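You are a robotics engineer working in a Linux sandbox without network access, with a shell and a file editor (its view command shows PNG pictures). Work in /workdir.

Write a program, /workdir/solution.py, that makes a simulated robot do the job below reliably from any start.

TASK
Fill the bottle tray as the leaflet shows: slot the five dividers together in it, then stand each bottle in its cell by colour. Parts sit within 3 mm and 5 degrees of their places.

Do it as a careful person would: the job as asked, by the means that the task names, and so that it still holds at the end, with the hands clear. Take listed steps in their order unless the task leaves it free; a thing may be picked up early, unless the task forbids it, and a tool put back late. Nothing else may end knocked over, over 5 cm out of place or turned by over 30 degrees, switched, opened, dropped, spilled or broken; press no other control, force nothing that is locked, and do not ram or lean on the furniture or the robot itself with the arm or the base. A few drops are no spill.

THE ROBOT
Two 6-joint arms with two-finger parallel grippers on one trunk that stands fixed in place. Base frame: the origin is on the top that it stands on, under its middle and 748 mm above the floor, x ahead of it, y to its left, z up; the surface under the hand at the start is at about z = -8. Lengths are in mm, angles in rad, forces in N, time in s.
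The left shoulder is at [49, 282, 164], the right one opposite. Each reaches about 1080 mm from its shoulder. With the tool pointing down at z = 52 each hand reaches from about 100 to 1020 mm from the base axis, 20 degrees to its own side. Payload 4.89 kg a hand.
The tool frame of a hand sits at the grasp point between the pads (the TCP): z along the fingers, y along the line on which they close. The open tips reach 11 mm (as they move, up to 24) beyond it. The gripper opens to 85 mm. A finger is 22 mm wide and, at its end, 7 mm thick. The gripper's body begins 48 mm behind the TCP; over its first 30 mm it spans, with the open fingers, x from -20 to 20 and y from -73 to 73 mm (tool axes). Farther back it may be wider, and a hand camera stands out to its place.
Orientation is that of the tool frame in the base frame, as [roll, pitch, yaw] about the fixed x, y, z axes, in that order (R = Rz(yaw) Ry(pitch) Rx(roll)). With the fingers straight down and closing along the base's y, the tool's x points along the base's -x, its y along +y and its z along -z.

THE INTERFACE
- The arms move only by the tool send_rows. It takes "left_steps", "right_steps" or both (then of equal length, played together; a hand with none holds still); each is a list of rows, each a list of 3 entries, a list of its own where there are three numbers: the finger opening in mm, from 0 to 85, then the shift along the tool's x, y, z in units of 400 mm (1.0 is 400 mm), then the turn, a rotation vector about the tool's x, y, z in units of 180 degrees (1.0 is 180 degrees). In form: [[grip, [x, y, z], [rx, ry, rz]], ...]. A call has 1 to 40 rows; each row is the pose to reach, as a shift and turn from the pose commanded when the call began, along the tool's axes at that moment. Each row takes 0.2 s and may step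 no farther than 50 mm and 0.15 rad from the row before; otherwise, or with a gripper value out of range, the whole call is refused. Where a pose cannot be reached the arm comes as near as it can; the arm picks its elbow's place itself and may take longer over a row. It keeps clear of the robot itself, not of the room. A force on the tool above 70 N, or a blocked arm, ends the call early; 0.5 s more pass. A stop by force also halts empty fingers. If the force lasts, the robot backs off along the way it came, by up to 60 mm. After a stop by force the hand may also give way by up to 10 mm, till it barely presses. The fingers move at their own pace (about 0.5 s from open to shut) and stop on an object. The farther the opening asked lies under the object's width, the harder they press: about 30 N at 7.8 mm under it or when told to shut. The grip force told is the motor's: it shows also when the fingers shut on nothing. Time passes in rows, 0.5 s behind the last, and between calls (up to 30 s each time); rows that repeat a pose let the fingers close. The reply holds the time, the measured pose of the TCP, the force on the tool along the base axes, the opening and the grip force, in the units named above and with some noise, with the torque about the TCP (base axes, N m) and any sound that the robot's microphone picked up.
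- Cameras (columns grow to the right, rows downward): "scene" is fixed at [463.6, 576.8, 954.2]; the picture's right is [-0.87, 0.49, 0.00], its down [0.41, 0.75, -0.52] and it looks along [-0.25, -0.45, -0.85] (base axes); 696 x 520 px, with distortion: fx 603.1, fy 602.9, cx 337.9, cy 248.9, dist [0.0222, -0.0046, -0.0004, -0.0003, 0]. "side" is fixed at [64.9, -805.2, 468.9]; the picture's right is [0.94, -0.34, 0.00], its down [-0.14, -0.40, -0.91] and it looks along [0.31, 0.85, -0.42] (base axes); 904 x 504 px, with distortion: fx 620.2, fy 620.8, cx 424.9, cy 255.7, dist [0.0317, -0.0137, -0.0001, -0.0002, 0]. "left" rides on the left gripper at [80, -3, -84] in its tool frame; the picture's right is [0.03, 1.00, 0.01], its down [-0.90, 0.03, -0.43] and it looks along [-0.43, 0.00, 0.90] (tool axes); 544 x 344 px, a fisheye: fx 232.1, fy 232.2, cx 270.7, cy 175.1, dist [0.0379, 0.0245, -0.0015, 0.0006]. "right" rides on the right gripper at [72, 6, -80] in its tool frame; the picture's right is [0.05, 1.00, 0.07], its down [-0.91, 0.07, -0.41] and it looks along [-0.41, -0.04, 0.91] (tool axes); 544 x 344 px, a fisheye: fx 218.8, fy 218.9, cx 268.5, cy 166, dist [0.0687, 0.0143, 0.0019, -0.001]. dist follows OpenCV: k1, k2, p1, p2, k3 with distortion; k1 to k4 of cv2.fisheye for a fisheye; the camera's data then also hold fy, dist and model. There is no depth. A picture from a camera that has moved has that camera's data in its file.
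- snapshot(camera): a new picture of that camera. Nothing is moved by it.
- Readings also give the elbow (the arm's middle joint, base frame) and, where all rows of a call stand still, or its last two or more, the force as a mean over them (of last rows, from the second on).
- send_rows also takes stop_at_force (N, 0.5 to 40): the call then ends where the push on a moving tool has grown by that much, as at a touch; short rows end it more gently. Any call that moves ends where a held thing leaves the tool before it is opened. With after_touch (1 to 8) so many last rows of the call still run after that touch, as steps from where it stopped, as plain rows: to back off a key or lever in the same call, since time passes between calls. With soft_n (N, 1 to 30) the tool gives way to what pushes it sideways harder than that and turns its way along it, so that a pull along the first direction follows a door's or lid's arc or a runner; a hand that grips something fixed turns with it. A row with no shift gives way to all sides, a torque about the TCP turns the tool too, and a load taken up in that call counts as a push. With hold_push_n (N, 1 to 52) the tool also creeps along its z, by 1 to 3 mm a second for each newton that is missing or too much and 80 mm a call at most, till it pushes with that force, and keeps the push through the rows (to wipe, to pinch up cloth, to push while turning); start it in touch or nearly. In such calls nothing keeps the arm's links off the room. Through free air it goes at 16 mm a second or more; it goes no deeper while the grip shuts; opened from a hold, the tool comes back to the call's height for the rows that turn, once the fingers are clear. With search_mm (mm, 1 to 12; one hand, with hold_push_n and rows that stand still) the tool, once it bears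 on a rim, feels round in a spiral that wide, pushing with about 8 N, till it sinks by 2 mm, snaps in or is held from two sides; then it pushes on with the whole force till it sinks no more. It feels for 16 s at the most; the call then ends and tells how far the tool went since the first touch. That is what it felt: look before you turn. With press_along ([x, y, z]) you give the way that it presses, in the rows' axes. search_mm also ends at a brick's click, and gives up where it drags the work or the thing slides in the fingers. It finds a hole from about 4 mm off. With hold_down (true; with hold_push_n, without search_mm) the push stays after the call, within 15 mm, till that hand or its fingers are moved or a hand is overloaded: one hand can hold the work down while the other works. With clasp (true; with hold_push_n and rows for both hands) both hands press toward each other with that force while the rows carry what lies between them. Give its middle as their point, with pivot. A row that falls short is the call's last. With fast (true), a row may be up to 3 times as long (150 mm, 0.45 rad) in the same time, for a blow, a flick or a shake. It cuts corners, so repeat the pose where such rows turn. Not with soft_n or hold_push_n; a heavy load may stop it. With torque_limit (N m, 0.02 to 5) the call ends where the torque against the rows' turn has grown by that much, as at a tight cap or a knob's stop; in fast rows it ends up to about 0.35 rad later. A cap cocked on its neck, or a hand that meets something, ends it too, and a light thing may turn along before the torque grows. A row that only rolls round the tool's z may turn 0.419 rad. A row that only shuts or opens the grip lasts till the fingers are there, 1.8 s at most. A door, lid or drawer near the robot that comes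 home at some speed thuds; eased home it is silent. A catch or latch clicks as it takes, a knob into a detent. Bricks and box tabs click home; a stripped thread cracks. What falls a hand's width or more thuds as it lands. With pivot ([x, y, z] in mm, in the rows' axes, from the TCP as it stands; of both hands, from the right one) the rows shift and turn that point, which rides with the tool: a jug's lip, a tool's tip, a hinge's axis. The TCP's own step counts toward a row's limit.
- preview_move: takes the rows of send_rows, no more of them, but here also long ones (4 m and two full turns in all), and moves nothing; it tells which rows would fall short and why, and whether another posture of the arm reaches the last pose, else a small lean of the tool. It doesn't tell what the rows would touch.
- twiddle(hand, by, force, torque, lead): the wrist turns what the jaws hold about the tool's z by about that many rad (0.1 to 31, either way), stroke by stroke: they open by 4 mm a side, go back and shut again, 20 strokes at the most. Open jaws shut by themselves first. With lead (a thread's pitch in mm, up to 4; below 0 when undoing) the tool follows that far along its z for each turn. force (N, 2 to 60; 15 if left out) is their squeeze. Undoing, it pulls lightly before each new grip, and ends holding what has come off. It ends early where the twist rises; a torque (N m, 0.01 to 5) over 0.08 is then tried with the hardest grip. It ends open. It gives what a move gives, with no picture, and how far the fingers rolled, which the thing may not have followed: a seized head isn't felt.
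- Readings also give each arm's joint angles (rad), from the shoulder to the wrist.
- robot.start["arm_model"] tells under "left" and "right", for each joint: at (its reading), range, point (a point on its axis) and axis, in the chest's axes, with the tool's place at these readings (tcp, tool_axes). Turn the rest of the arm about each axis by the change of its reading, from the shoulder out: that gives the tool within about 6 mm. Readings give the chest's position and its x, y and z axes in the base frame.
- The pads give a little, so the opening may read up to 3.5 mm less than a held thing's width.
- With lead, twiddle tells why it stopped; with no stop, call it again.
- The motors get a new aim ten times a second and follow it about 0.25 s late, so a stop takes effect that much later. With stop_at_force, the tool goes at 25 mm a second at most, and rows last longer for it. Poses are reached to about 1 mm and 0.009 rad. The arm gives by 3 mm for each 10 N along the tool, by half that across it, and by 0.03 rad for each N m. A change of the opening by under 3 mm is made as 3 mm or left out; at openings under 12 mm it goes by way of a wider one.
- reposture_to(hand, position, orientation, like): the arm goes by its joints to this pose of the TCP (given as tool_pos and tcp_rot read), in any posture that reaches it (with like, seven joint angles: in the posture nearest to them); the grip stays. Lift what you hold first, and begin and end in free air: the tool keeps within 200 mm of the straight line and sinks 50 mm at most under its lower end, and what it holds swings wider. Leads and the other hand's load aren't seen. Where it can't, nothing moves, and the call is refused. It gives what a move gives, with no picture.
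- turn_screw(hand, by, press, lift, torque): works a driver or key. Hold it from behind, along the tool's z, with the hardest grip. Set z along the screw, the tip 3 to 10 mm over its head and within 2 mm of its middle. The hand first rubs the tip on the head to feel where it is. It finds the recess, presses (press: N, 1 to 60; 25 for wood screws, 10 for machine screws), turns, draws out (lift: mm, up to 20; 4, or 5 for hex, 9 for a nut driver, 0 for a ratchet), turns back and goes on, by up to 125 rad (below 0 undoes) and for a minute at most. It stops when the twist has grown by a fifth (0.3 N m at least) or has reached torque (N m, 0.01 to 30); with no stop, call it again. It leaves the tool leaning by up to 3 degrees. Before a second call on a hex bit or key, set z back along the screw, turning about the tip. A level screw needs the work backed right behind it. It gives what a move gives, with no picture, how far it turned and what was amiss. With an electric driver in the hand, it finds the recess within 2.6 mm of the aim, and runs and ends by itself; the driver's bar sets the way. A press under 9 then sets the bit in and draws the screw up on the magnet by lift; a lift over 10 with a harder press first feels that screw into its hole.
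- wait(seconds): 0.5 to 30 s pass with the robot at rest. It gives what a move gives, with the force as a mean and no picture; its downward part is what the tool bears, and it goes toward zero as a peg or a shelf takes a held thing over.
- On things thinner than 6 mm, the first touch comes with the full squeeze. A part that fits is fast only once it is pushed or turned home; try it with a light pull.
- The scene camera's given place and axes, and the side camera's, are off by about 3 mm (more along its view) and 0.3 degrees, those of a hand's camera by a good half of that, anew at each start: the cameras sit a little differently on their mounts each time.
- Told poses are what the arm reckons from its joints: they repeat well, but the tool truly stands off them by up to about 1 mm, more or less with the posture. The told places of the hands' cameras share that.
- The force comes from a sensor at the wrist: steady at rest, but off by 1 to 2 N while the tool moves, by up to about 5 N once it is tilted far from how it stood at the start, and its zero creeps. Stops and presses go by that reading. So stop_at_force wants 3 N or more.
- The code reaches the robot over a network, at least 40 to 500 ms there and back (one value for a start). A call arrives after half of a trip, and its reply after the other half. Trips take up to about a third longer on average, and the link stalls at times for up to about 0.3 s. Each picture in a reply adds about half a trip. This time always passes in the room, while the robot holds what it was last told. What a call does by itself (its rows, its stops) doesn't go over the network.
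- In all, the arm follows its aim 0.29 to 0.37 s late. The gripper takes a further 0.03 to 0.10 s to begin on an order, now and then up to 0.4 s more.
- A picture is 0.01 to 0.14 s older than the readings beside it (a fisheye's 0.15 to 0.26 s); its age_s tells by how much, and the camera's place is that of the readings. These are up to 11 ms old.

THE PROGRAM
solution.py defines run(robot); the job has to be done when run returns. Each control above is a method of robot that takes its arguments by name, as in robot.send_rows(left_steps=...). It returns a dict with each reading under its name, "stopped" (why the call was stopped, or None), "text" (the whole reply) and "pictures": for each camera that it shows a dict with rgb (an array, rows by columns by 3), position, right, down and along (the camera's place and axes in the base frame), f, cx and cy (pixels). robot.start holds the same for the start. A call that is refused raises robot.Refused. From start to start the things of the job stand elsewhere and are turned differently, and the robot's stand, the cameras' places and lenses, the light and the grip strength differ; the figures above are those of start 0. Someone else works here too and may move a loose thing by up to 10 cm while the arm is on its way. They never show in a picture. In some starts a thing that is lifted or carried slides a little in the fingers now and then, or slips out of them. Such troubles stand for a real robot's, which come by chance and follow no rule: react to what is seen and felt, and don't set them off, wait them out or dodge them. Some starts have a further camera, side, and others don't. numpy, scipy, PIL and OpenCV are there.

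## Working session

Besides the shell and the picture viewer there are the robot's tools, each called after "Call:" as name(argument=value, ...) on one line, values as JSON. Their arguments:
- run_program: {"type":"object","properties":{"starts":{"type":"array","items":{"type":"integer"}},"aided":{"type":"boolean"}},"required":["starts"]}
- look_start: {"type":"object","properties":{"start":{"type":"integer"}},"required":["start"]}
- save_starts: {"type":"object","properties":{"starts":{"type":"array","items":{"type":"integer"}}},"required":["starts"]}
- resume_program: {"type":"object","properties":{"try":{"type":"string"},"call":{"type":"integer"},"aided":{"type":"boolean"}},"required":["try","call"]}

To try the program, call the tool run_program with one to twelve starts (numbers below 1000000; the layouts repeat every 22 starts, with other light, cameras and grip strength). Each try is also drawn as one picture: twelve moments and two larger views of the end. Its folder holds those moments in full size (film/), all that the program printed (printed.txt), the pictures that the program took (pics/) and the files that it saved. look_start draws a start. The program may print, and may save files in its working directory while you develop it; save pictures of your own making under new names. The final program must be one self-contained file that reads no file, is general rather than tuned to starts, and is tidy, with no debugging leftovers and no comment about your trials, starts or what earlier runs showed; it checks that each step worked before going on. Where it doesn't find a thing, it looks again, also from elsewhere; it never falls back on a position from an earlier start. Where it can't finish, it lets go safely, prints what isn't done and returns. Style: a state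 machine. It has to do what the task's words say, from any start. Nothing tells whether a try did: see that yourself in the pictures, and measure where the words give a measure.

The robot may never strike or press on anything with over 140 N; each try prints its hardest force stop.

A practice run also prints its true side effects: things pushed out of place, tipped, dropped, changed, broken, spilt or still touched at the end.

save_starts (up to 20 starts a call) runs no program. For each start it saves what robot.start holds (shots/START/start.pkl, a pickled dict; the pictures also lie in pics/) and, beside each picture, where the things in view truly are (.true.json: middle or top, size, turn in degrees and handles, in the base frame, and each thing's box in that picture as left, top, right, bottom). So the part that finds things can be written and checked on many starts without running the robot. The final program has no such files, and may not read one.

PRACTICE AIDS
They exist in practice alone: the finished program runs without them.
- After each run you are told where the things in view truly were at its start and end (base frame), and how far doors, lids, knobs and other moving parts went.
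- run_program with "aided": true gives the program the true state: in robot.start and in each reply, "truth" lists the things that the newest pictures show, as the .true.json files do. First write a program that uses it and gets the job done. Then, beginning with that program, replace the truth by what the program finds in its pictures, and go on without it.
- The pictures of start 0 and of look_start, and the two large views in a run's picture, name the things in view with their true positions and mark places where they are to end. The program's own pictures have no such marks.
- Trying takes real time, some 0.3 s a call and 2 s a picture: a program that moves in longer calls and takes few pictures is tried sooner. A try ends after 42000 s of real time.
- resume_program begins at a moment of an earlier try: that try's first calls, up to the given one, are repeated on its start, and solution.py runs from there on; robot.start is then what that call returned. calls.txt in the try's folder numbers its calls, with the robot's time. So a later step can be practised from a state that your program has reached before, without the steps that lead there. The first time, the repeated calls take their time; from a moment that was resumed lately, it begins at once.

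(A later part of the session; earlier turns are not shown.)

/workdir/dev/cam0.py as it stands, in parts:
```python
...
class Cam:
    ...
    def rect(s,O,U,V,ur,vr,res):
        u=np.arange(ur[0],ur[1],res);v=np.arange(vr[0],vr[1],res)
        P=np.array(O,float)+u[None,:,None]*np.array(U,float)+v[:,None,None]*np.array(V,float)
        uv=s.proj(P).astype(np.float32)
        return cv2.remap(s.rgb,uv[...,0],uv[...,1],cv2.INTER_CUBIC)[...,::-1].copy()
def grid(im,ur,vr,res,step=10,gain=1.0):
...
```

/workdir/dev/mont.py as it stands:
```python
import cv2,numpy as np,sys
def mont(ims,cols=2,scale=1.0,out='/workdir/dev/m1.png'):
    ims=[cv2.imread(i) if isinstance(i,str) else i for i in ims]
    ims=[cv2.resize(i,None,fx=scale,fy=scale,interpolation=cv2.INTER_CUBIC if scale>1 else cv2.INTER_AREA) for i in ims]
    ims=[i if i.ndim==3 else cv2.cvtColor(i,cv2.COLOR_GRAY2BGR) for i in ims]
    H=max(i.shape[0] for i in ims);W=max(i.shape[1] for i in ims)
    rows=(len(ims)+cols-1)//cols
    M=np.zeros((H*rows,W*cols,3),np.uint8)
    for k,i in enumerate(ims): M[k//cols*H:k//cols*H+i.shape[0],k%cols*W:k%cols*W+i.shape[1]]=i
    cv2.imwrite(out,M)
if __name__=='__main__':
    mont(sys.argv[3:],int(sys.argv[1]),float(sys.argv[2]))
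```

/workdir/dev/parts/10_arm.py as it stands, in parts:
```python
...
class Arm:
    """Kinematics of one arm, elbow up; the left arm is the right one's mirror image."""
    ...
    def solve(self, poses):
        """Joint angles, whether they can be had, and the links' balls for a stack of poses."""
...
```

View /workdir/dev/m1.png

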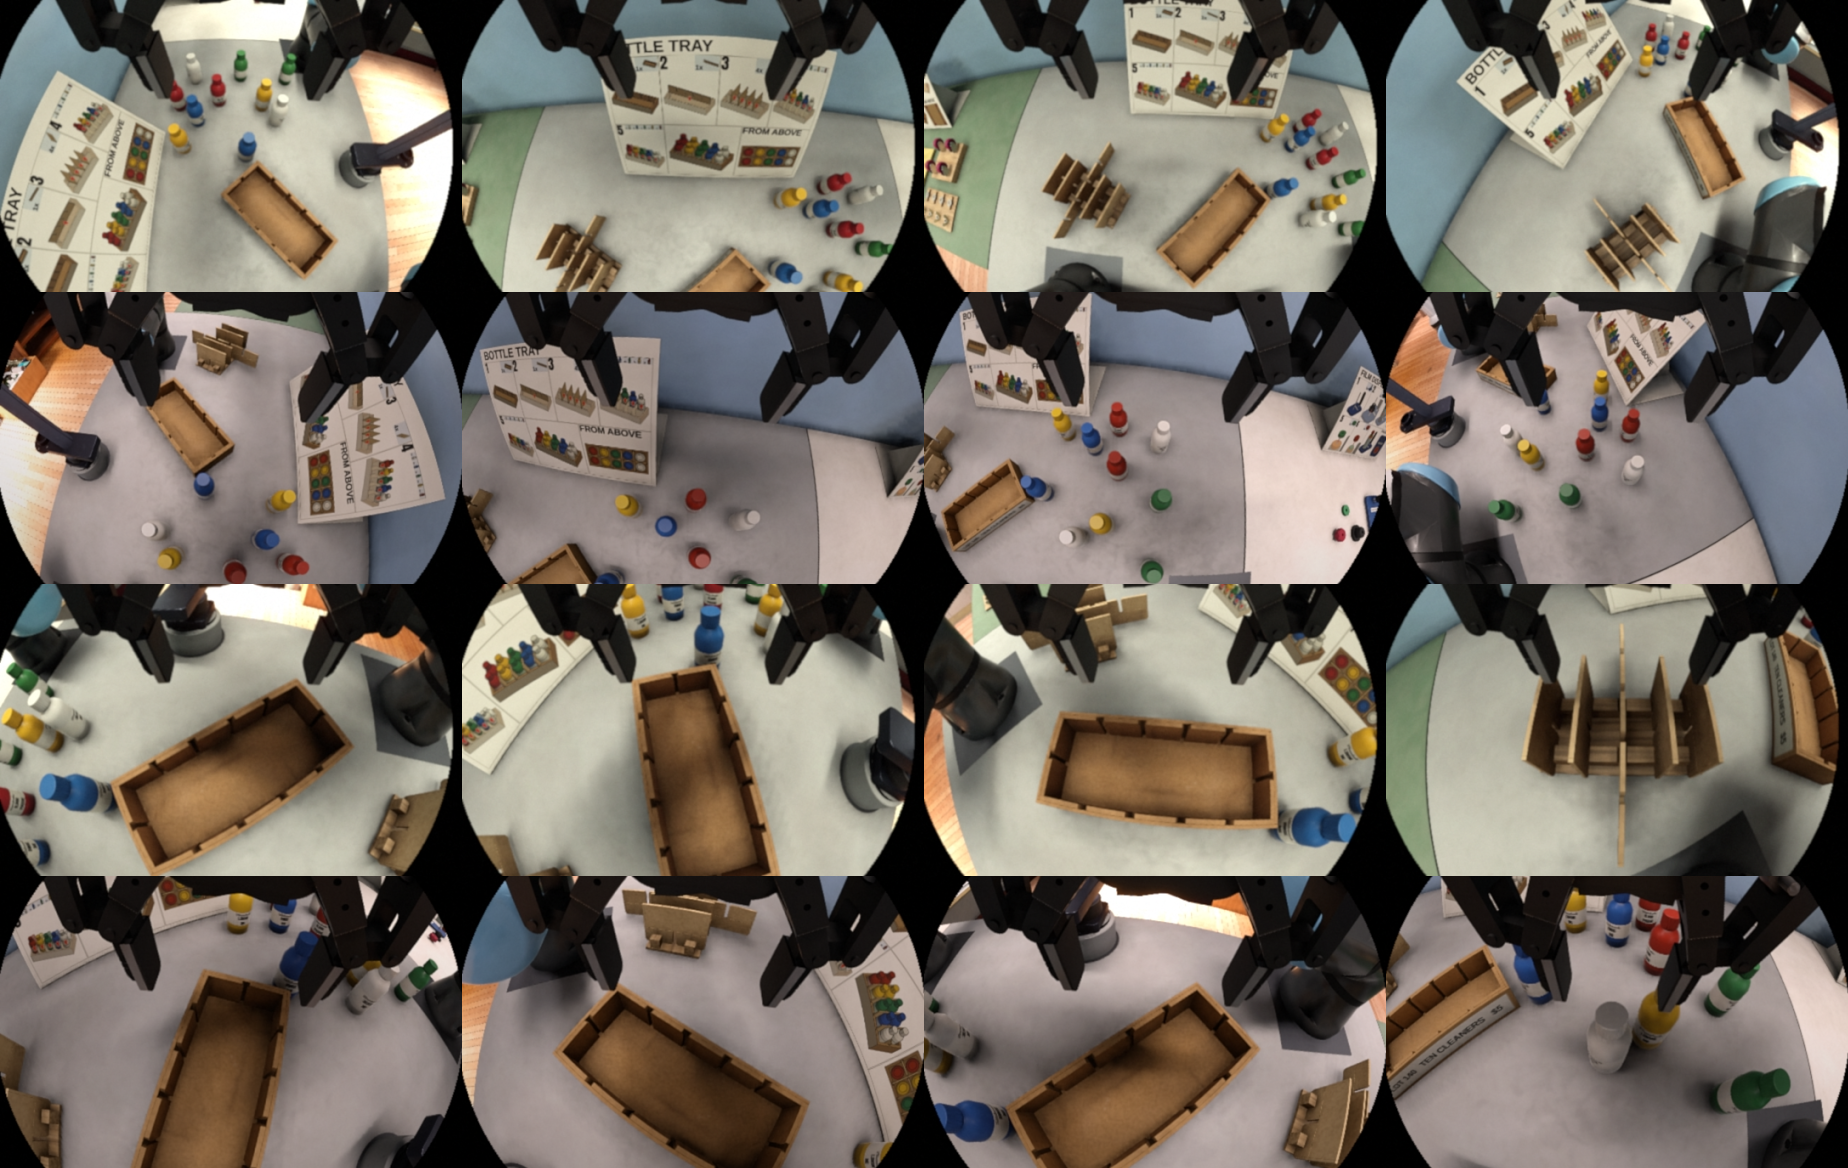

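Call:
run_program(starts=[3,4,5,6,7,9,10,11,16,18,21,41], aided=true)

```text
start 3: the program ran to its end; ended at 94 s after 41 calls; force stops 0; side effects: none; picture: runs/007_start3/film.png
truly, at the start (base frame, mm): bottle tray middle [261.0, 9.0, 15.0], turned -153.0 degrees; long divider middle [254.0, 258.0, 27.0], turned 44.0 degrees; short divider middle [204.0, 310.0, 35.0], turned -136.0 degrees; short divider middle [229.0, 284.0, 35.0], turned -136.0 degrees; short divider middle [279.0, 232.0, 35.0], turned -136.0 degrees; short divider middle [304.0, 206.0, 35.0], turned -136.0 degrees; floor polish bottle middle [439.0, 5.0, 44.0], turned -16.0 degrees; floor polish bottle middle [171.0, -171.0, 44.0], turned 98.0 degrees; lemon oil bottle middle [412.0, -396.0, 44.0], turned 169.0 degrees; lemon oil bottle middle [360.0, -281.0, 44.0], turned -12.0 degrees; pine wash bottle middle [163.0, -252.0, 44.0], turned 162.0 degrees; pine wash bottle middle [249.0, -139.0, 44.0], turned -19.0 degrees; rinse aid bottle middle [438.0, -106.0, 44.0], turned 46.0 degrees; rinse aid bottle middle [303.0, -274.0, 44.0], turned 6.0 degrees; silver dip bottle middle [352.0, -89.0, 44.0], turned 18.0 degrees; silver dip bottle middle [508.0, -184.0, 44.0], turned 163.0 degrees
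truly, at the end (base frame, mm): bottle tray middle [261.0, 9.0, 15.0], turned -153.0 degrees; long divider middle [254.0, 258.0, 27.0], turned 44.0 degrees; short divider middle [204.0, 310.0, 35.0], turned -136.0 degrees; short divider middle [229.0, 284.0, 35.0], turned -136.0 degrees; short divider middle [279.0, 232.0, 35.0], turned -136.0 degrees; short divider middle [304.0, 206.0, 35.0], turned -136.0 degrees; floor polish bottle middle [439.0, 5.0, 44.0], turned -16.0 degrees; floor polish bottle middle [171.0, -171.0, 44.0], turned 98.0 degrees; lemon oil bottle middle [412.0, -396.0, 44.0], turned 169.0 degrees; lemon oil bottle middle [360.0, -281.0, 44.0], turned -12.0 degrees; pine wash bottle middle [163.0, -252.0, 44.0], turned 162.0 degrees; pine wash bottle middle [249.0, -139.0, 44.0], turned -19.0 degrees; rinse aid bottle middle [438.0, -106.0, 44.0], turned 46.0 degrees; rinse aid bottle middle [303.0, -274.0, 44.0], turned 6.0 degrees; silver dip bottle middle [352.0, -89.0, 44.0], turned 18.0 degrees; silver dip bottle middle [508.0, -184.0, 44.0], turned 163.0 degrees

start 4: the program ran to its end; ended at 88 s after 41 calls; force stops 0; side effects: none; picture: runs/007_start4/film.png
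truly, at the start (base frame, mm): bottle tray middle [280.0, 155.0, 23.0], turned 154.0 degrees; long divider middle [313.0, 385.0, 35.0], turned -22.0 degrees; short divider middle [340.0, 451.0, 43.0], turned 158.0 degrees; short divider middle [327.0, 418.0, 43.0], turned 158.0 degrees; short divider middle [300.0, 351.0, 43.0], turned 158.0 degrees; short divider middle [286.0, 318.0, 43.0], turned -21.0 degrees; floor polish bottle middle [368.0, -230.0, 52.0], turned -10.0 degrees; floor polish bottle middle [216.0, 28.0, 52.0], turned 61.0 degrees; lemon oil bottle middle [193.0, -46.0, 52.0], turned -103.0 degrees; lemon oil bottle middle [443.0, 29.0, 52.0], turned -154.0 degrees; pine wash bottle middle [421.0, -72.0, 52.0], turned 1.0 degrees; pine wash bottle middle [52.0, -165.0, 52.0], turned 133.0 degrees; rinse aid bottle middle [171.0, -291.0, 52.0], turned -66.0 degrees; rinse aid bottle middle [189.0, -149.0, 52.0], turned -11.0 degrees; silver dip bottle middle [321.0, -30.0, 52.0], turned 9.0 degrees; silver dip bottle middle [368.0, -155.0, 52.0], turned 134.0 degrees
truly, at the end (base frame, mm): bottle tray middle [280.0, 155.0, 23.0], turned 154.0 degrees; long divider middle [313.0, 385.0, 35.0], turned -22.0 degrees; short divider middle [340.0, 451.0, 43.0], turned 158.0 degrees; short divider middle [327.0, 418.0, 43.0], turned 158.0 degrees; short divider middle [300.0, 351.0, 43.0], turned 158.0 degrees; short divider middle [286.0, 318.0, 43.0], turned -21.0 degrees; floor polish bottle middle [368.0, -230.0, 52.0], turned -10.0 degrees; floor polish bottle middle [216.0, 28.0, 52.0], turned 61.0 degrees; lemon oil bottle middle [193.0, -46.0, 52.0], turned -103.0 degrees; lemon oil bottle middle [443.0, 29.0, 52.0], turned -154.0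 degrees; pine wash bottle middle [421.0, -72.0, 52.0], turned 1.0 degrees; pine wash bottle middle [52.0, -165.0, 52.0], turned 133.0 degrees; rinse aid bottle middle [171.0, -291.0, 52.0], turned -66.0 degrees; rinse aid bottle middle [189.0, -149.0, 52.0], turned -11.0 degrees; silver dip bottle middle [321.0, -30.0, 52.0], turned 9.0 degrees; silver dip bottle middle [368.0, -155.0, 52.0], turned 134.0 degrees

start 5: the program ran to its end; ended at 93 s after 41 calls; force stops 0; side effects: none; picture: runs/007_start5/film.png
truly, at the start (base frame, mm): bottle tray middle [253.0, -36.0, 21.0], turned -79.0 degrees; long divider middle [194.0, 224.0, 33.0], turned -1.0 degrees; short divider middle [201.0, 296.0, 41.0], turned 180.0 degrees; short divider middle [201.0, 260.0, 41.0], turned 179.0 degrees; short divider middle [201.0, 188.0, 41.0], turned 180.0 degrees; short divider middle [201.0, 152.0, 41.0], turned 180.0 degrees; floor polish bottle middle [542.0, -185.0, 50.0], turned -57.0 degrees; floor polish bottle middle [428.0, -179.0, 50.0], turned -16.0 degrees; lemon oil bottle middle [90.0, -176.0, 50.0], turned -136.0 degrees; lemon oil bottle middle [343.0, -302.0, 50.0], turned 22.0 degrees; pine wash bottle middle [397.0, -362.0, 50.0], turned 11.0 degrees; pine wash bottle middle [213.0, -364.0, 50.0], turned -142.0 degrees; rinse aid bottle middle [487.0, -359.0, 50.0], turned 10.0 degrees; rinse aid bottle middle [263.0, -523.0, 50.0], turned 38.0 degrees; silver dip bottle middle [438.0, -257.0, 50.0], turned -67.0 degrees; silver dip bottle middle [337.0, -200.0, 50.0], turned 74.0 degrees
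truly, at the end (base frame, mm): bottle tray middle [253.0, -36.0, 21.0], turned -79.0 degrees; long divider middle [194.0, 224.0, 33.0], turned -1.0 degrees; short divider middle [201.0, 296.0, 41.0], turned 180.0 degrees; short divider middle [201.0, 260.0, 41.0], turned 179.0 degrees; short divider middle [201.0, 188.0, 41.0], turned 180.0 degrees; short divider middle [201.0, 152.0, 41.0], turned 180.0 degrees; floor polish bottle middle [542.0, -185.0, 50.0], turned -57.0 degrees; floor polish bottle middle [428.0, -179.0, 50.0], turned -16.0 degrees; lemon oil bottle middle [90.0, -176.0, 50.0], turned -136.0 degrees; lemon oil bottle middle [343.0, -302.0, 50.0], turned 22.0 degrees; pine wash bottle middle [397.0, -362.0, 50.0], turned 11.0 degrees; pine wash bottle middle [213.0, -364.0, 50.0], turned -142.0 degrees; rinse aid bottle middle [487.0, -359.0, 50.0], turned 10.0 degrees; rinse aid bottle middle [263.0, -523.0, 50.0], turned 38.0 degrees; silver dip bottle middle [438.0, -257.0, 50.0], turned -67.0 degrees; silver dip bottle middle [337.0, -200.0, 50.0], turned 74.0 degrees

start 6: the program ran to its end; ended at 89 s after 41 calls; force stops 0; side effects: none; picture: runs/007_start6/film.png
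truly, at the start (base frame, mm): bottle tray middle [299.0, 44.0, 22.0], turned -87.0 degrees; long divider middle [283.0, 299.0, 34.0], turned -35.0 degrees; short divider middle [324.0, 358.0, 42.0], turned 145.0 degrees; short divider middle [303.0, 329.0, 42.0], turned 145.0 degrees; short divider middle [262.0, 269.0, 42.0], turned 145.0 degrees; short divider middle [242.0, 240.0, 42.0], turned 145.0 degrees; floor polish bottle middle [362.0, -138.0, 51.0], turned 8.0 degrees; floor polish bottle middle [216.0, -152.0, 51.0], turned 123.0 degrees; lemon oil bottle middle [437.0, -62.0, 51.0], turned -51.0 degrees; lemon oil bottle middle [292.0, -122.0, 51.0], turned -18.0 degrees; pine wash bottle middle [256.0, -288.0, 51.0], turned -147.0 degrees; pine wash bottle middle [294.0, -187.0, 51.0], turned 101.0 degrees; rinse aid bottle middle [363.0, -239.0, 51.0], turned 175.0 degrees; rinse aid bottle middle [109.0, -177.0, 51.0], turned 73.0 degrees; silver dip bottle middle [130.0, -308.0, 51.0], turned 107.0 degrees; silver dip bottle middle [337.0, -427.0, 51.0], turned 123.0 degrees
truly, at the end (base frame, mm): bottle tray middle [299.0, 44.0, 22.0], turned -87.0 degrees; long divider middle [283.0, 299.0, 34.0], turned -35.0 degrees; short divider middle [324.0, 358.0, 42.0], turned 145.0 degrees; short divider middle [303.0, 329.0, 42.0], turned 145.0 degrees; short divider middle [262.0, 269.0, 42.0], turned 145.0 degrees; short divider middle [242.0, 240.0, 42.0], turned 145.0 degrees; floor polish bottle middle [362.0, -138.0, 51.0], turned 8.0 degrees; floor polish bottle middle [216.0, -152.0, 51.0], turned 123.0 degrees; lemon oil bottle middle [437.0, -62.0, 51.0], turned -51.0 degrees; lemon oil bottle middle [292.0, -122.0, 51.0], turned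 -18.0 degrees; pine wash bottle middle [256.0, -288.0, 51.0], turned -147.0 degrees; pine wash bottle middle [294.0, -187.0, 51.0], turned 101.0 degrees; rinse aid bottle middle [363.0, -239.0, 51.0], turned 175.0 degrees; rinse aid bottle middle [109.0, -177.0, 51.0], turned 73.0 degrees; silver dip bottle middle [200.0, -331.0, 19.0], turned 72.0 degrees; silver dip bottle middle [337.0, -427.0, 51.0], turned 123.0 degrees
right [ 430. -330.  420.] stopped in row 10 (right hand): the arm was blocked; the commanded pose is now the measured one []

start 7: the program ran to its end; ended at 96 s after 41 calls; force stops 0; side effects: none; picture: runs/007_start7/film.png
truly, at the start (base frame, mm): bottle tray middle [280.0, -126.0, 15.0], turned 12.0 degrees; long divider middle [374.0, 190.0, 27.0], turned 10.0 degrees; short divider middle [361.0, 261.0, 35.0], turned -170.0 degrees; short divider middle [367.0, 226.0, 35.0], turned -170.0 degrees; short divider middle [380.0, 155.0, 35.0], turned -170.0 degrees; short divider middle [386.0, 119.0, 35.0], turned -170.0 degrees; floor polish bottle middle [475.0, -253.0, 44.0], turned -62.0 degrees; floor polish bottle middle [278.0, -470.0, 44.0], turned 23.0 degrees; lemon oil bottle middle [550.0, -385.0, 44.0], turned 145.0 degrees; lemon oil bottle middle [326.0, -222.0, 44.0], turned 113.0 degrees; pine wash bottle middle [452.0, -163.0, 44.0], turned 24.0 degrees; pine wash bottle middle [281.0, -373.0, 44.0], turned 32.0 degrees; rinse aid bottle middle [162.0, -310.0, 44.0], turned 122.0 degrees; rinse aid bottle middle [276.0, -539.0, 44.0], turned -27.0 degrees; silver dip bottle middle [400.0, -279.0, 44.0], turned 89.0 degrees; silver dip bottle middle [127.0, -191.0, 44.0], turned 16.0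 degrees
truly, at the end (base frame, mm): bottle tray middle [280.0, -126.0, 15.0], turned 12.0 degrees; long divider middle [374.0, 190.0, 27.0], turned 10.0 degrees; short divider middle [361.0, 261.0, 35.0], turned -170.0 degrees; short divider middle [367.0, 226.0, 35.0], turned -170.0 degrees; short divider middle [380.0, 155.0, 35.0], turned -170.0 degrees; short divider middle [386.0, 119.0, 35.0], turned -170.0 degrees; floor polish bottle middle [475.0, -253.0, 44.0], turned -62.0 degrees; floor polish bottle middle [278.0, -470.0, 44.0], turned 23.0 degrees; lemon oil bottle middle [550.0, -385.0, 44.0], turned 145.0 degrees; lemon oil bottle middle [326.0, -222.0, 44.0], turned 113.0 degrees; pine wash bottle middle [452.0, -163.0, 44.0], turned 24.0 degrees; pine wash bottle middle [281.0, -373.0, 44.0], turned 32.0 degrees; rinse aid bottle middle [177.0, -321.0, 44.0], turned 121.0 degrees; rinse aid bottle middle [276.0, -539.0, 44.0], turned -27.0 degrees; silver dip bottle middle [400.0, -279.0, 44.0], turned 89.0 degrees; silver dip bottle middle [127.0, -191.0, 44.0], turned 16.0 degrees

start 9: the program ran to its end; ended at 31 s after 15 calls; force stops 0; side effects: none; picture: runs/007_start9/film.png
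truly, at the start (base frame, mm): bottle tray middle [298.0, 1070.0, 18.0], turned 45.0 degrees; long divider middle [320.0, 1359.0, 30.0], turned 1.0 degrees; short divider middle [318.0, 1431.0, 38.0], turned -179.0 degrees; short divider middle [319.0, 1395.0, 38.0], turned 2.0 degrees; short divider middle [320.0, 1323.0, 38.0], turned -179.0 degrees; short divider middle [321.0, 1287.0, 38.0], turned -179.0 degrees; floor polish bottle middle [185.0, 850.0, 47.0], turned -162.0 degrees; floor polish bottle middle [123.0, 945.0, 47.0], turned -175.0 degrees; lemon oil bottle middle [304.0, 930.0, 47.0], turned 5.0 degrees; lemon oil bottle middle [271.0, 762.0, 47.0], turned 6.0 degrees; pine wash bottle middle [380.0, 839.0, 47.0], turned -82.0 degrees; pine wash bottle middle [68.0, 846.0, 47.0], turned -4.0 degrees; rinse aid bottle middle [160.0, 676.0, 47.0], turned 162.0 degrees; rinse aid bottle middle [217.0, 923.0, 47.0], turned 45.0 degrees; silver dip bottle middle [433.0, 888.0, 47.0], turned 12.0 degrees; silver dip bottle middle [252.0, 684.0, 47.0], turned -178.0 degrees
truly, at the end (base frame, mm): bottle tray middle [298.0, 1070.0, 18.0], turned 45.0 degrees; long divider middle [320.0, 1359.0, 30.0], turned 1.0 degrees; short divider middle [318.0, 1431.0, 38.0], turned -179.0 degrees; short divider middle [319.0, 1395.0, 38.0], turned 2.0 degrees; short divider middle [320.0, 1323.0, 38.0], turned -179.0 degrees; short divider middle [321.0, 1287.0, 38.0], turned -179.0 degrees; floor polish bottle middle [185.0, 850.0, 47.0], turned -162.0 degrees; floor polish bottle middle [123.0, 945.0, 47.0], turned -175.0 degrees; lemon oil bottle middle [304.0, 930.0, 47.0], turned 5.0 degrees; lemon oil bottle middle [271.0, 762.0, 47.0], turned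 6.0 degrees; pine wash bottle middle [380.0, 839.0, 47.0], turned -82.0 degrees; pine wash bottle middle [68.0, 846.0, 47.0], turned -4.0 degrees; rinse aid bottle middle [160.0, 676.0, 47.0], turned 162.0 degrees; rinse aid bottle middle [217.0, 923.0, 47.0], turned 45.0 degrees; silver dip bottle middle [433.0, 888.0, 47.0], turned 12.0 degrees; silver dip bottle middle [252.0, 684.0, 47.0], turned -178.0 degrees

start 10: the program ran to its end; ended at 85 s after 41 calls; force stops 0; side effects: none; picture: runs/007_start10/film.png
truly, at the start (base frame, mm): bottle tray middle [266.0, 131.0, 21.0], turned -95.0 degrees; long divider middle [294.0, 427.0, 33.0], turned -24.0 degrees; short divider middle [322.0, 493.0, 41.0], turned 156.0 degrees; short divider middle [308.0, 460.0, 41.0], turned 156.0 degrees; short divider middle [279.0, 394.0, 41.0], turned 156.0 degrees; short divider middle [265.0, 361.0, 41.0], turned 156.0 degrees; floor polish bottle middle [329.0, -211.0, 50.0], turned -177.0 degrees; floor polish bottle middle [253.0, -45.0, 50.0], turned -162.0 degrees; lemon oil bottle middle [406.0, -215.0, 50.0], turned 120.0 degrees; lemon oil bottle middle [134.0, -157.0, 50.0], turned -79.0 degrees; pine wash bottle middle [228.0, -106.0, 50.0], turned -163.0 degrees; pine wash bottle middle [133.0, -12.0, 50.0], turned -10.0 degrees; rinse aid bottle middle [557.0, -27.0, 50.0], turned 134.0 degrees; rinse aid bottle middle [370.0, 74.0, 50.0], turned -148.0 degrees; silver dip bottle middle [384.0, -152.0, 50.0], turned 14.0 degrees; silver dip bottle middle [389.0, -291.0, 50.0], turned -109.0 degrees
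truly, at the end (base frame, mm): bottle tray middle [266.0, 131.0, 21.0], turned -95.0 degrees; long divider middle [294.0, 427.0, 33.0], turned -24.0 degrees; short divider middle [322.0, 493.0, 41.0], turned 156.0 degrees; short divider middle [308.0, 460.0, 41.0], turned 156.0 degrees; short divider middle [279.0, 394.0, 41.0], turned 156.0 degrees; short divider middle [265.0, 361.0, 41.0], turned 156.0 degrees; floor polish bottle middle [329.0, -211.0, 50.0], turned -177.0 degrees; floor polish bottle middle [253.0, -45.0, 50.0], turned -162.0 degrees; lemon oil bottle middle [406.0, -215.0, 50.0], turned 120.0 degrees; lemon oil bottle middle [134.0, -157.0, 50.0], turned -79.0 degrees; pine wash bottle middle [228.0, -106.0, 50.0], turned -163.0 degrees; pine wash bottle middle [133.0, -12.0, 50.0], turned -10.0 degrees; rinse aid bottle middle [557.0, -27.0, 50.0], turned 134.0 degrees; rinse aid bottle middle [370.0, 74.0, 50.0], turned -148.0 degrees; silver dip bottle middle [384.0, -152.0, 50.0], turned 14.0 degrees; silver dip bottle middle [389.0, -291.0, 50.0], turned -109.0 degrees

start 11: the program ran to its end; ended at 93 s after 41 calls; force stops 0; side effects: none; picture: runs/007_start11/film.png
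truly, at the start (base frame, mm): bottle tray middle [256.0, 18.0, 15.0], turned 8.0 degrees; long divider middle [225.0, 244.0, 27.0], turned 43.0 degrees; short divider middle [177.0, 297.0, 35.0], turned -137.0 degrees; short divider middle [201.0, 271.0, 35.0], turned -137.0 degrees; short divider middle [250.0, 218.0, 35.0], turned -137.0 degrees; short divider middle [274.0, 191.0, 35.0], turned -137.0 degrees; floor polish bottle middle [399.0, -324.0, 44.0], turned -41.0 degrees; floor polish bottle middle [489.0, 15.0, 44.0], turned 143.0 degrees; lemon oil bottle middle [269.0, -280.0, 44.0], turned -53.0 degrees; lemon oil bottle middle [209.0, -286.0, 44.0], turned 16.0 degrees; pine wash bottle middle [604.0, -119.0, 44.0], turned -16.0 degrees; pine wash bottle middle [504.0, -146.0, 44.0], turned -7.0 degrees; rinse aid bottle middle [414.0, -201.0, 44.0], turned 5.0 degrees; rinse aid bottle middle [432.0, -113.0, 44.0], turned 45.0 degrees; silver dip bottle middle [374.0, -128.0, 44.0], turned -4.0 degrees; silver dip bottle middle [255.0, -149.0, 44.0], turned 9.0 degrees
truly, at the end (base frame, mm): bottle tray middle [256.0, 18.0, 15.0], turned 8.0 degrees; long divider middle [225.0, 244.0, 27.0], turned 43.0 degrees; short divider middle [177.0, 297.0, 35.0], turned -137.0 degrees; short divider middle [201.0, 271.0, 35.0], turned -137.0 degrees; short divider middle [250.0, 218.0, 35.0], turned -137.0 degrees; short divider middle [274.0, 191.0, 35.0], turned -137.0 degrees; floor polish bottle middle [399.0, -324.0, 44.0], turned -41.0 degrees; floor polish bottle middle [489.0, 15.0, 44.0], turned 143.0 degrees; lemon oil bottle middle [269.0, -280.0, 44.0], turned -53.0 degrees; lemon oil bottle middle [209.0, -286.0, 44.0], turned 16.0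 degrees; pine wash bottle middle [604.0, -119.0, 44.0], turned -16.0 degrees; pine wash bottle middle [504.0, -146.0, 44.0], turned -7.0 degrees; rinse aid bottle middle [414.0, -201.0, 44.0], turned 5.0 degrees; rinse aid bottle middle [432.0, -113.0, 44.0], turned 45.0 degrees; silver dip bottle middle [374.0, -128.0, 44.0], turned -4.0 degrees; silver dip bottle middle [255.0, -149.0, 44.0], turned 9.0 degrees

start 16: the program ran to its end; ended at 100 s after 41 calls; force stops 0; side effects: none; picture: runs/007_start16/film.png
truly, at the start (base frame, mm): bottle tray middle [231.0, 153.0, 20.0], turned -7.0 degrees; long divider middle [301.0, 353.0, 32.0], turned 21.0 degrees; short divider middle [275.0, 421.0, 40.0], turned -159.0 degrees; short divider middle [288.0, 387.0, 40.0], turned -159.0 degrees; short divider middle [314.0, 320.0, 40.0], turned -159.0 degrees; short divider middle [327.0, 286.0, 40.0], turned -159.0 degrees; floor polish bottle middle [24.0, -198.0, 49.0], turned -30.0 degrees; floor polish bottle middle [133.0, -76.0, 49.0], turned -38.0 degrees; lemon oil bottle middle [382.0, -27.0, 49.0], turned -93.0 degrees; lemon oil bottle middle [11.0, -91.0, 49.0], turned -125.0 degrees; pine wash bottle middle [206.0, -306.0, 49.0], turned -63.0 degrees; pine wash bottle middle [256.0, -130.0, 49.0], turned -93.0 degrees; rinse aid bottle middle [309.0, -212.0, 49.0], turned 54.0 degrees; rinse aid bottle middle [313.0, -277.0, 49.0], turned 21.0 degrees; silver dip bottle middle [388.0, -198.0, 49.0], turned -9.0 degrees; silver dip bottle middle [264.0, -370.0, 49.0], turned 12.0 degrees
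truly, at the end (base frame, mm): bottle tray middle [231.0, 153.0, 20.0], turned -7.0 degrees; long divider middle [301.0, 353.0, 32.0], turned 21.0 degrees; short divider middle [275.0, 421.0, 40.0], turned -159.0 degrees; short divider middle [288.0, 387.0, 40.0], turned -159.0 degrees; short divider middle [314.0, 320.0, 40.0], turned -159.0 degrees; short divider middle [327.0, 286.0, 40.0], turned -159.0 degrees; floor polish bottle middle [24.0, -198.0, 49.0], turned -30.0 degrees; floor polish bottle middle [133.0, -76.0, 49.0], turned -38.0 degrees; lemon oil bottle middle [382.0, -27.0, 49.0], turned -93.0 degrees; lemon oil bottle middle [11.0, -91.0, 49.0], turned -125.0 degrees; pine wash bottle middle [206.0, -306.0, 49.0], turned -63.0 degrees; pine wash bottle middle [256.0, -130.0, 49.0], turned -93.0 degrees; rinse aid bottle middle [309.0, -212.0, 49.0], turned 54.0 degrees; rinse aid bottle middle [313.0, -277.0, 49.0], turned 21.0 degrees; silver dip bottle middle [388.0, -198.0, 49.0], turned -9.0 degrees; silver dip bottle middle [264.0, -370.0, 49.0], turned 12.0 degrees

start 18: the program ran to its end; ended at 85 s after 41 calls; force stops 0; side effects: none; picture: runs/007_start18/film.png
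truly, at the start (base frame, mm): bottle tray middle [312.0, 59.0, 19.0], turned -86.0 degrees; long divider middle [247.0, 313.0, 31.0], turned 43.0 degrees; short divider middle [198.0, 365.0, 39.0], turned -137.0 degrees; short divider middle [223.0, 339.0, 39.0], turned -137.0 degrees; short divider middle [272.0, 286.0, 39.0], turned -137.0 degrees; short divider middle [296.0, 260.0, 39.0], turned -137.0 degrees; floor polish bottle middle [477.0, -206.0, 48.0], turned -3.0 degrees; floor polish bottle middle [314.0, -184.0, 48.0], turned 86.0 degrees; lemon oil bottle middle [556.0, -198.0, 48.0], turned -143.0 degrees; lemon oil bottle middle [265.0, -368.0, 48.0], turned 168.0 degrees; pine wash bottle middle [392.0, -255.0, 48.0], turned -67.0 degrees; pine wash bottle middle [435.0, -48.0, 48.0], turned -51.0 degrees; rinse aid bottle middle [104.0, -71.0, 48.0], turned 34.0 degrees; rinse aid bottle middle [531.0, -145.0, 48.0], turned -120.0 degrees; silver dip bottle middle [391.0, -368.0, 48.0], turned 1.0 degrees; silver dip bottle middle [401.0, -117.0, 48.0], turned 113.0 degrees
truly, at the end (base frame, mm): bottle tray middle [312.0, 59.0, 19.0], turned -86.0 degrees; long divider middle [247.0, 313.0, 31.0], turned 43.0 degrees; short divider middle [198.0, 365.0, 39.0], turned -137.0 degrees; short divider middle [223.0, 339.0, 39.0], turned -137.0 degrees; short divider middle [272.0, 286.0, 39.0], turned -137.0 degrees; short divider middle [296.0, 260.0, 39.0], turned -137.0 degrees; floor polish bottle middle [477.0, -206.0, 48.0], turned -3.0 degrees; floor polish bottle middle [314.0, -184.0, 48.0], turned 86.0 degrees; lemon oil bottle middle [556.0, -198.0, 48.0], turned -143.0 degrees; lemon oil bottle middle [265.0, -368.0, 48.0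], turned 168.0 degrees; pine wash bottle middle [392.0, -255.0, 48.0], turned -67.0 degrees; pine wash bottle middle [435.0, -48.0, 48.0], turned -51.0 degrees; rinse aid bottle middle [104.0, -71.0, 48.0], turned 34.0 degrees; rinse aid bottle middle [531.0, -145.0, 48.0], turned -120.0 degrees; silver dip bottle middle [391.0, -368.0, 48.0], turned 1.0 degrees; silver dip bottle middle [401.0, -117.0, 48.0], turned 113.0 degrees

start 21: the program ran to its end; ended at 84 s after 41 calls; force stops 0; side effects: none; picture: runs/007_start21/film.png
truly, at the start (base frame, mm): bottle tray middle [309.0, 5.0, 16.0], turned -63.0 degrees; long divider middle [273.0, 285.0, 28.0], turned -7.0 degrees; short divider middle [283.0, 357.0, 36.0], turned 173.0 degrees; short divider middle [278.0, 321.0, 36.0], turned 173.0 degrees; short divider middle [269.0, 250.0, 36.0], turned 173.0 degrees; short divider middle [264.0, 214.0, 36.0], turned -7.0 degrees; floor polish bottle middle [447.0, -320.0, 45.0], turned 101.0 degrees; floor polish bottle middle [663.0, -180.0, 45.0], turned 8.0 degrees; lemon oil bottle middle [270.0, -234.0, 45.0], turned 121.0 degrees; lemon oil bottle middle [377.0, -341.0, 45.0], turned 58.0 degrees; pine wash bottle middle [484.0, -246.0, 45.0], turned 24.0 degrees; pine wash bottle middle [370.0, -230.0, 45.0], turned -141.0 degrees; rinse aid bottle middle [193.0, -294.0, 45.0], turned 22.0 degrees; rinse aid bottle middle [297.0, -321.0, 45.0], turned 17.0 degrees; silver dip bottle middle [463.0, -140.0, 45.0], turned 103.0 degrees; silver dip bottle middle [295.0, -393.0, 45.0], turned -37.0 degrees
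truly, at the end (base frame, mm): bottle tray middle [309.0, 5.0, 16.0], turned -63.0 degrees; long divider middle [273.0, 285.0, 28.0], turned -7.0 degrees; short divider middle [283.0, 357.0, 36.0], turned 173.0 degrees; short divider middle [278.0, 321.0, 36.0], turned 173.0 degrees; short divider middle [269.0, 250.0, 36.0], turned 173.0 degrees; short divider middle [264.0, 214.0, 36.0], turned -7.0 degrees; floor polish bottle middle [447.0, -320.0, 45.0], turned 101.0 degrees; floor polish bottle middle [663.0, -180.0, 45.0], turned 8.0 degrees; lemon oil bottle middle [270.0, -234.0, 45.0], turned 121.0 degrees; lemon oil bottle middle [377.0, -341.0, 45.0], turned 58.0 degrees; pine wash bottle middle [484.0, -246.0, 45.0], turned 24.0 degrees; pine wash bottle middle [370.0, -230.0, 45.0], turned -141.0 degrees; rinse aid bottle middle [193.0, -294.0, 45.0], turned 22.0 degrees; rinse aid bottle middle [297.0, -321.0, 45.0], turned 17.0 degrees; silver dip bottle middle [463.0, -140.0, 45.0], turned 103.0 degrees; silver dip bottle middle [295.0, -393.0, 45.0], turned -37.0 degrees

start 41: the program ran to its end; ended at 83 s after 41 calls; force stops 0; side effects: none; picture: runs/007_start41/film.png
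truly, at the start (base frame, mm): bottle tray middle [207.0, 91.0, 19.0], turned -87.0 degrees; long divider middle [240.0, 369.0, 31.0], turned 33.0 degrees; short divider middle [201.0, 429.0, 39.0], turned -147.0 degrees; short divider middle [220.0, 399.0, 39.0], turned -147.0 degrees; short divider middle [259.0, 338.0, 39.0], turned -147.0 degrees; short divider middle [278.0, 308.0, 39.0], turned -147.0 degrees; floor polish bottle middle [336.0, -77.0, 48.0], turned 3.0 degrees; floor polish bottle middle [397.0, -158.0, 48.0], turned 26.0 degrees; lemon oil bottle middle [275.0, -245.0, 48.0], turned 85.0 degrees; lemon oil bottle middle [66.0, -120.0, 48.0], turned 7.0 degrees; pine wash bottle middle [223.0, -290.0, 48.0], turned -5.0 degrees; pine wash bottle middle [255.0, -146.0, 48.0], turned 138.0 degrees; rinse aid bottle middle [342.0, -334.0, 48.0], turned -150.0 degrees; rinse aid bottle middle [436.0, -222.0, 48.0], turned 168.0 degrees; silver dip bottle middle [362.0, 34.0, 48.0], turned 69.0 degrees; silver dip bottle middle [339.0, -184.0, 48.0], turned 2.0 degrees
truly, at the end (base frame, mm): bottle tray middle [207.0, 91.0, 19.0], turned -87.0 degrees; long divider middle [240.0, 369.0, 31.0], turned 33.0 degrees; short divider middle [201.0, 429.0, 39.0], turned -147.0 degrees; short divider middle [220.0, 399.0, 39.0], turned -147.0 degrees; short divider middle [259.0, 338.0, 39.0], turned -147.0 degrees; short divider middle [278.0, 308.0, 39.0], turned -147.0 degrees; floor polish bottle middle [336.0, -77.0, 48.0], turned 3.0 degrees; floor polish bottle middle [397.0, -158.0, 48.0], turned 26.0 degrees; lemon oil bottle middle [275.0, -245.0, 48.0], turned 85.0 degrees; lemon oil bottle middle [66.0, -120.0, 48.0], turned 7.0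 degrees; pine wash bottle middle [223.0, -290.0, 48.0], turned -5.0 degrees; pine wash bottle middle [255.0, -146.0, 48.0], turned 138.0 degrees; rinse aid bottle middle [342.0, -334.0, 48.0], turned -150.0 degrees; rinse aid bottle middle [436.0, -222.0, 48.0], turned 168.0 degrees; silver dip bottle middle [362.0, 34.0, 48.0], turned 69.0 degrees; silver dip bottle middle [339.0, -184.0, 48.0], turned 2.0 degrees
```

```bash
cd /workdir; ls runs/007_start6/film; python3 -c "
import sys;sys.path.insert(0,'/workdir/dev')
from mont import *; from cam0 import *
exec(open('dev/parts/00_head.py').read()+open('dev/parts/10_arm.py').read())
np.set_printoptions(precision=2,suppress=True,linewidth=200)
import glob
for s in (6,7,2,4,3,1):
  D=pickle.load(open(glob.glob(f'runs/00[67]_start{s}/shots.pkl')[0],'rb')); a=Arm('right',D['start'])
  q=a.solve(np.array([x['at']['right'] for x in D['shots']]))[0]
  near=[t['centre'] for t in D['truth'] if np.hypot(t['centre'][0]-60,t['centre'][1]+420)<200]
  print(s,near,D['start']['right_joint angles'][:2],'\n',q[3:,0],'\n',q[3:,1])
S=pickle.load(open('runs/005_start13/shots.pkl','rb'));s=S[8];c=Cam(s['pic']);q=s['state']['left_joint angles'];print(q)
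f=np.array([np.cos(q[0]),-np.sin(q[0]),0]);i=np.array([-np.sin(q[0]),-np.cos(q[0]),0]);ur,vr=(-100,240),(-300,20)
ims=[grid(c.rect([60,420,0],i,[0,0,-1],ur,vr,0.6),ur,vr,0.6,20,2.0)]
ims.append(cv2.imread('runs/007_start7/pics/000_side.png')[100:504,:560])
mont(ims,2,1)
"
```

```text
00_0s.png
01_7s.png
02_14s.png
03_21s.png
04_29s.png
05_35s.png
06_46s.png
07_56s.png
08_64s.png
09_73s.png
10_84s.png
11_89s.png
6 [[130.0, -308.0, 51.0], [200.0, -331.0, 19.0]] [0.211, -0.478] 
 [-0.01  0.64  0.29  0.14 -0.08 -0.12 -0.12 -0.12 -0.12 -0.12  0.75  0.86  0.91  0.42  0.59  0.54] 
 [-0.38 -0.13 -0.01 -0.51 -0.44 -0.3  -0.3  -0.3  -0.3  -0.3   0.12  0.24  0.12 -0.12 -0.44 -0.22]
7 [[162.0, -310.0, 44.0], [177.0, -321.0, 44.0]] [-0.106, -0.803] 
 [-0.12  0.64  0.3   0.13 -0.09 -0.12 -0.12 -0.12 -0.12 -0.12  0.43  0.6   0.65  0.69  0.22 -0.43] 
 [-0.3  -0.13 -0.01 -0.51 -0.45 -0.3  -0.3  -0.3  -0.3  -0.3  -0.27 -0.12 -0.27 -0.73 -0.35 -0.79]
2 [[147.0, -305.0, 47.0], [202.0, -281.0, 47.0]] [-0.007, 0.045] 
 [-0.12  0.64  0.29  0.13 -0.09 -0.12 -0.12 -0.12 -0.12 -0.12  0.86  0.95  1.    0.04  0.71  0.8 ] 
 [-0.3  -0.14 -0.01 -0.52 -0.45 -0.3  -0.3  -0.3  -0.3  -0.3   0.27  0.38  0.27 -0.18 -0.04 -0.49]
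4 [[171.0, -291.0, 52.0]] [0.171, 0.003] 
 [-0.12  0.64  0.29  0.13 -0.09 -0.12 -0.12 -0.12 -0.12 -0.12  0.92  1.    1.04  0.38  0.18  0.95] 
 [-0.3  -0.13 -0.01 -0.51 -0.45 -0.3  -0.3  -0.3  -0.3  -0.3   0.33  0.44  0.33 -0.13 -0.26  0.04]
3 [[163.0, -252.0, 44.0]] [-0.016, 0.101] 
 [-0.12  0.64  0.29  0.13 -0.08 -0.12 -0.12 -0.12 -0.12 -0.12  0.75  0.87  0.92  0.64 -0.32  0.02] 
 [-0.3  -0.13 -0.01 -0.51 -0.45 -0.29 -0.29 -0.29 -0.29 -0.29  0.02  0.14  0.02 -0.57 -0.28 -0.35]
1 [[177.0, -281.0, 52.0]] [0.255, 0.089] 
 [-0.12  0.64  0.3   0.14 -0.08 -0.12 -0.12 -0.12 -0.12 -0.12  0.96  1.04  1.09  0.64  0.27  0.44] 
 [-0.3  -0.13 -0.02 -0.51 -0.45 -0.3  -0.3  -0.3  -0.3  -0.3   0.23  0.34  0.23 -0.36 -0.19 -0.43]
[0.335, -0.307, 0.0, 2.21, 1.906, 1.571, 0.337]
```

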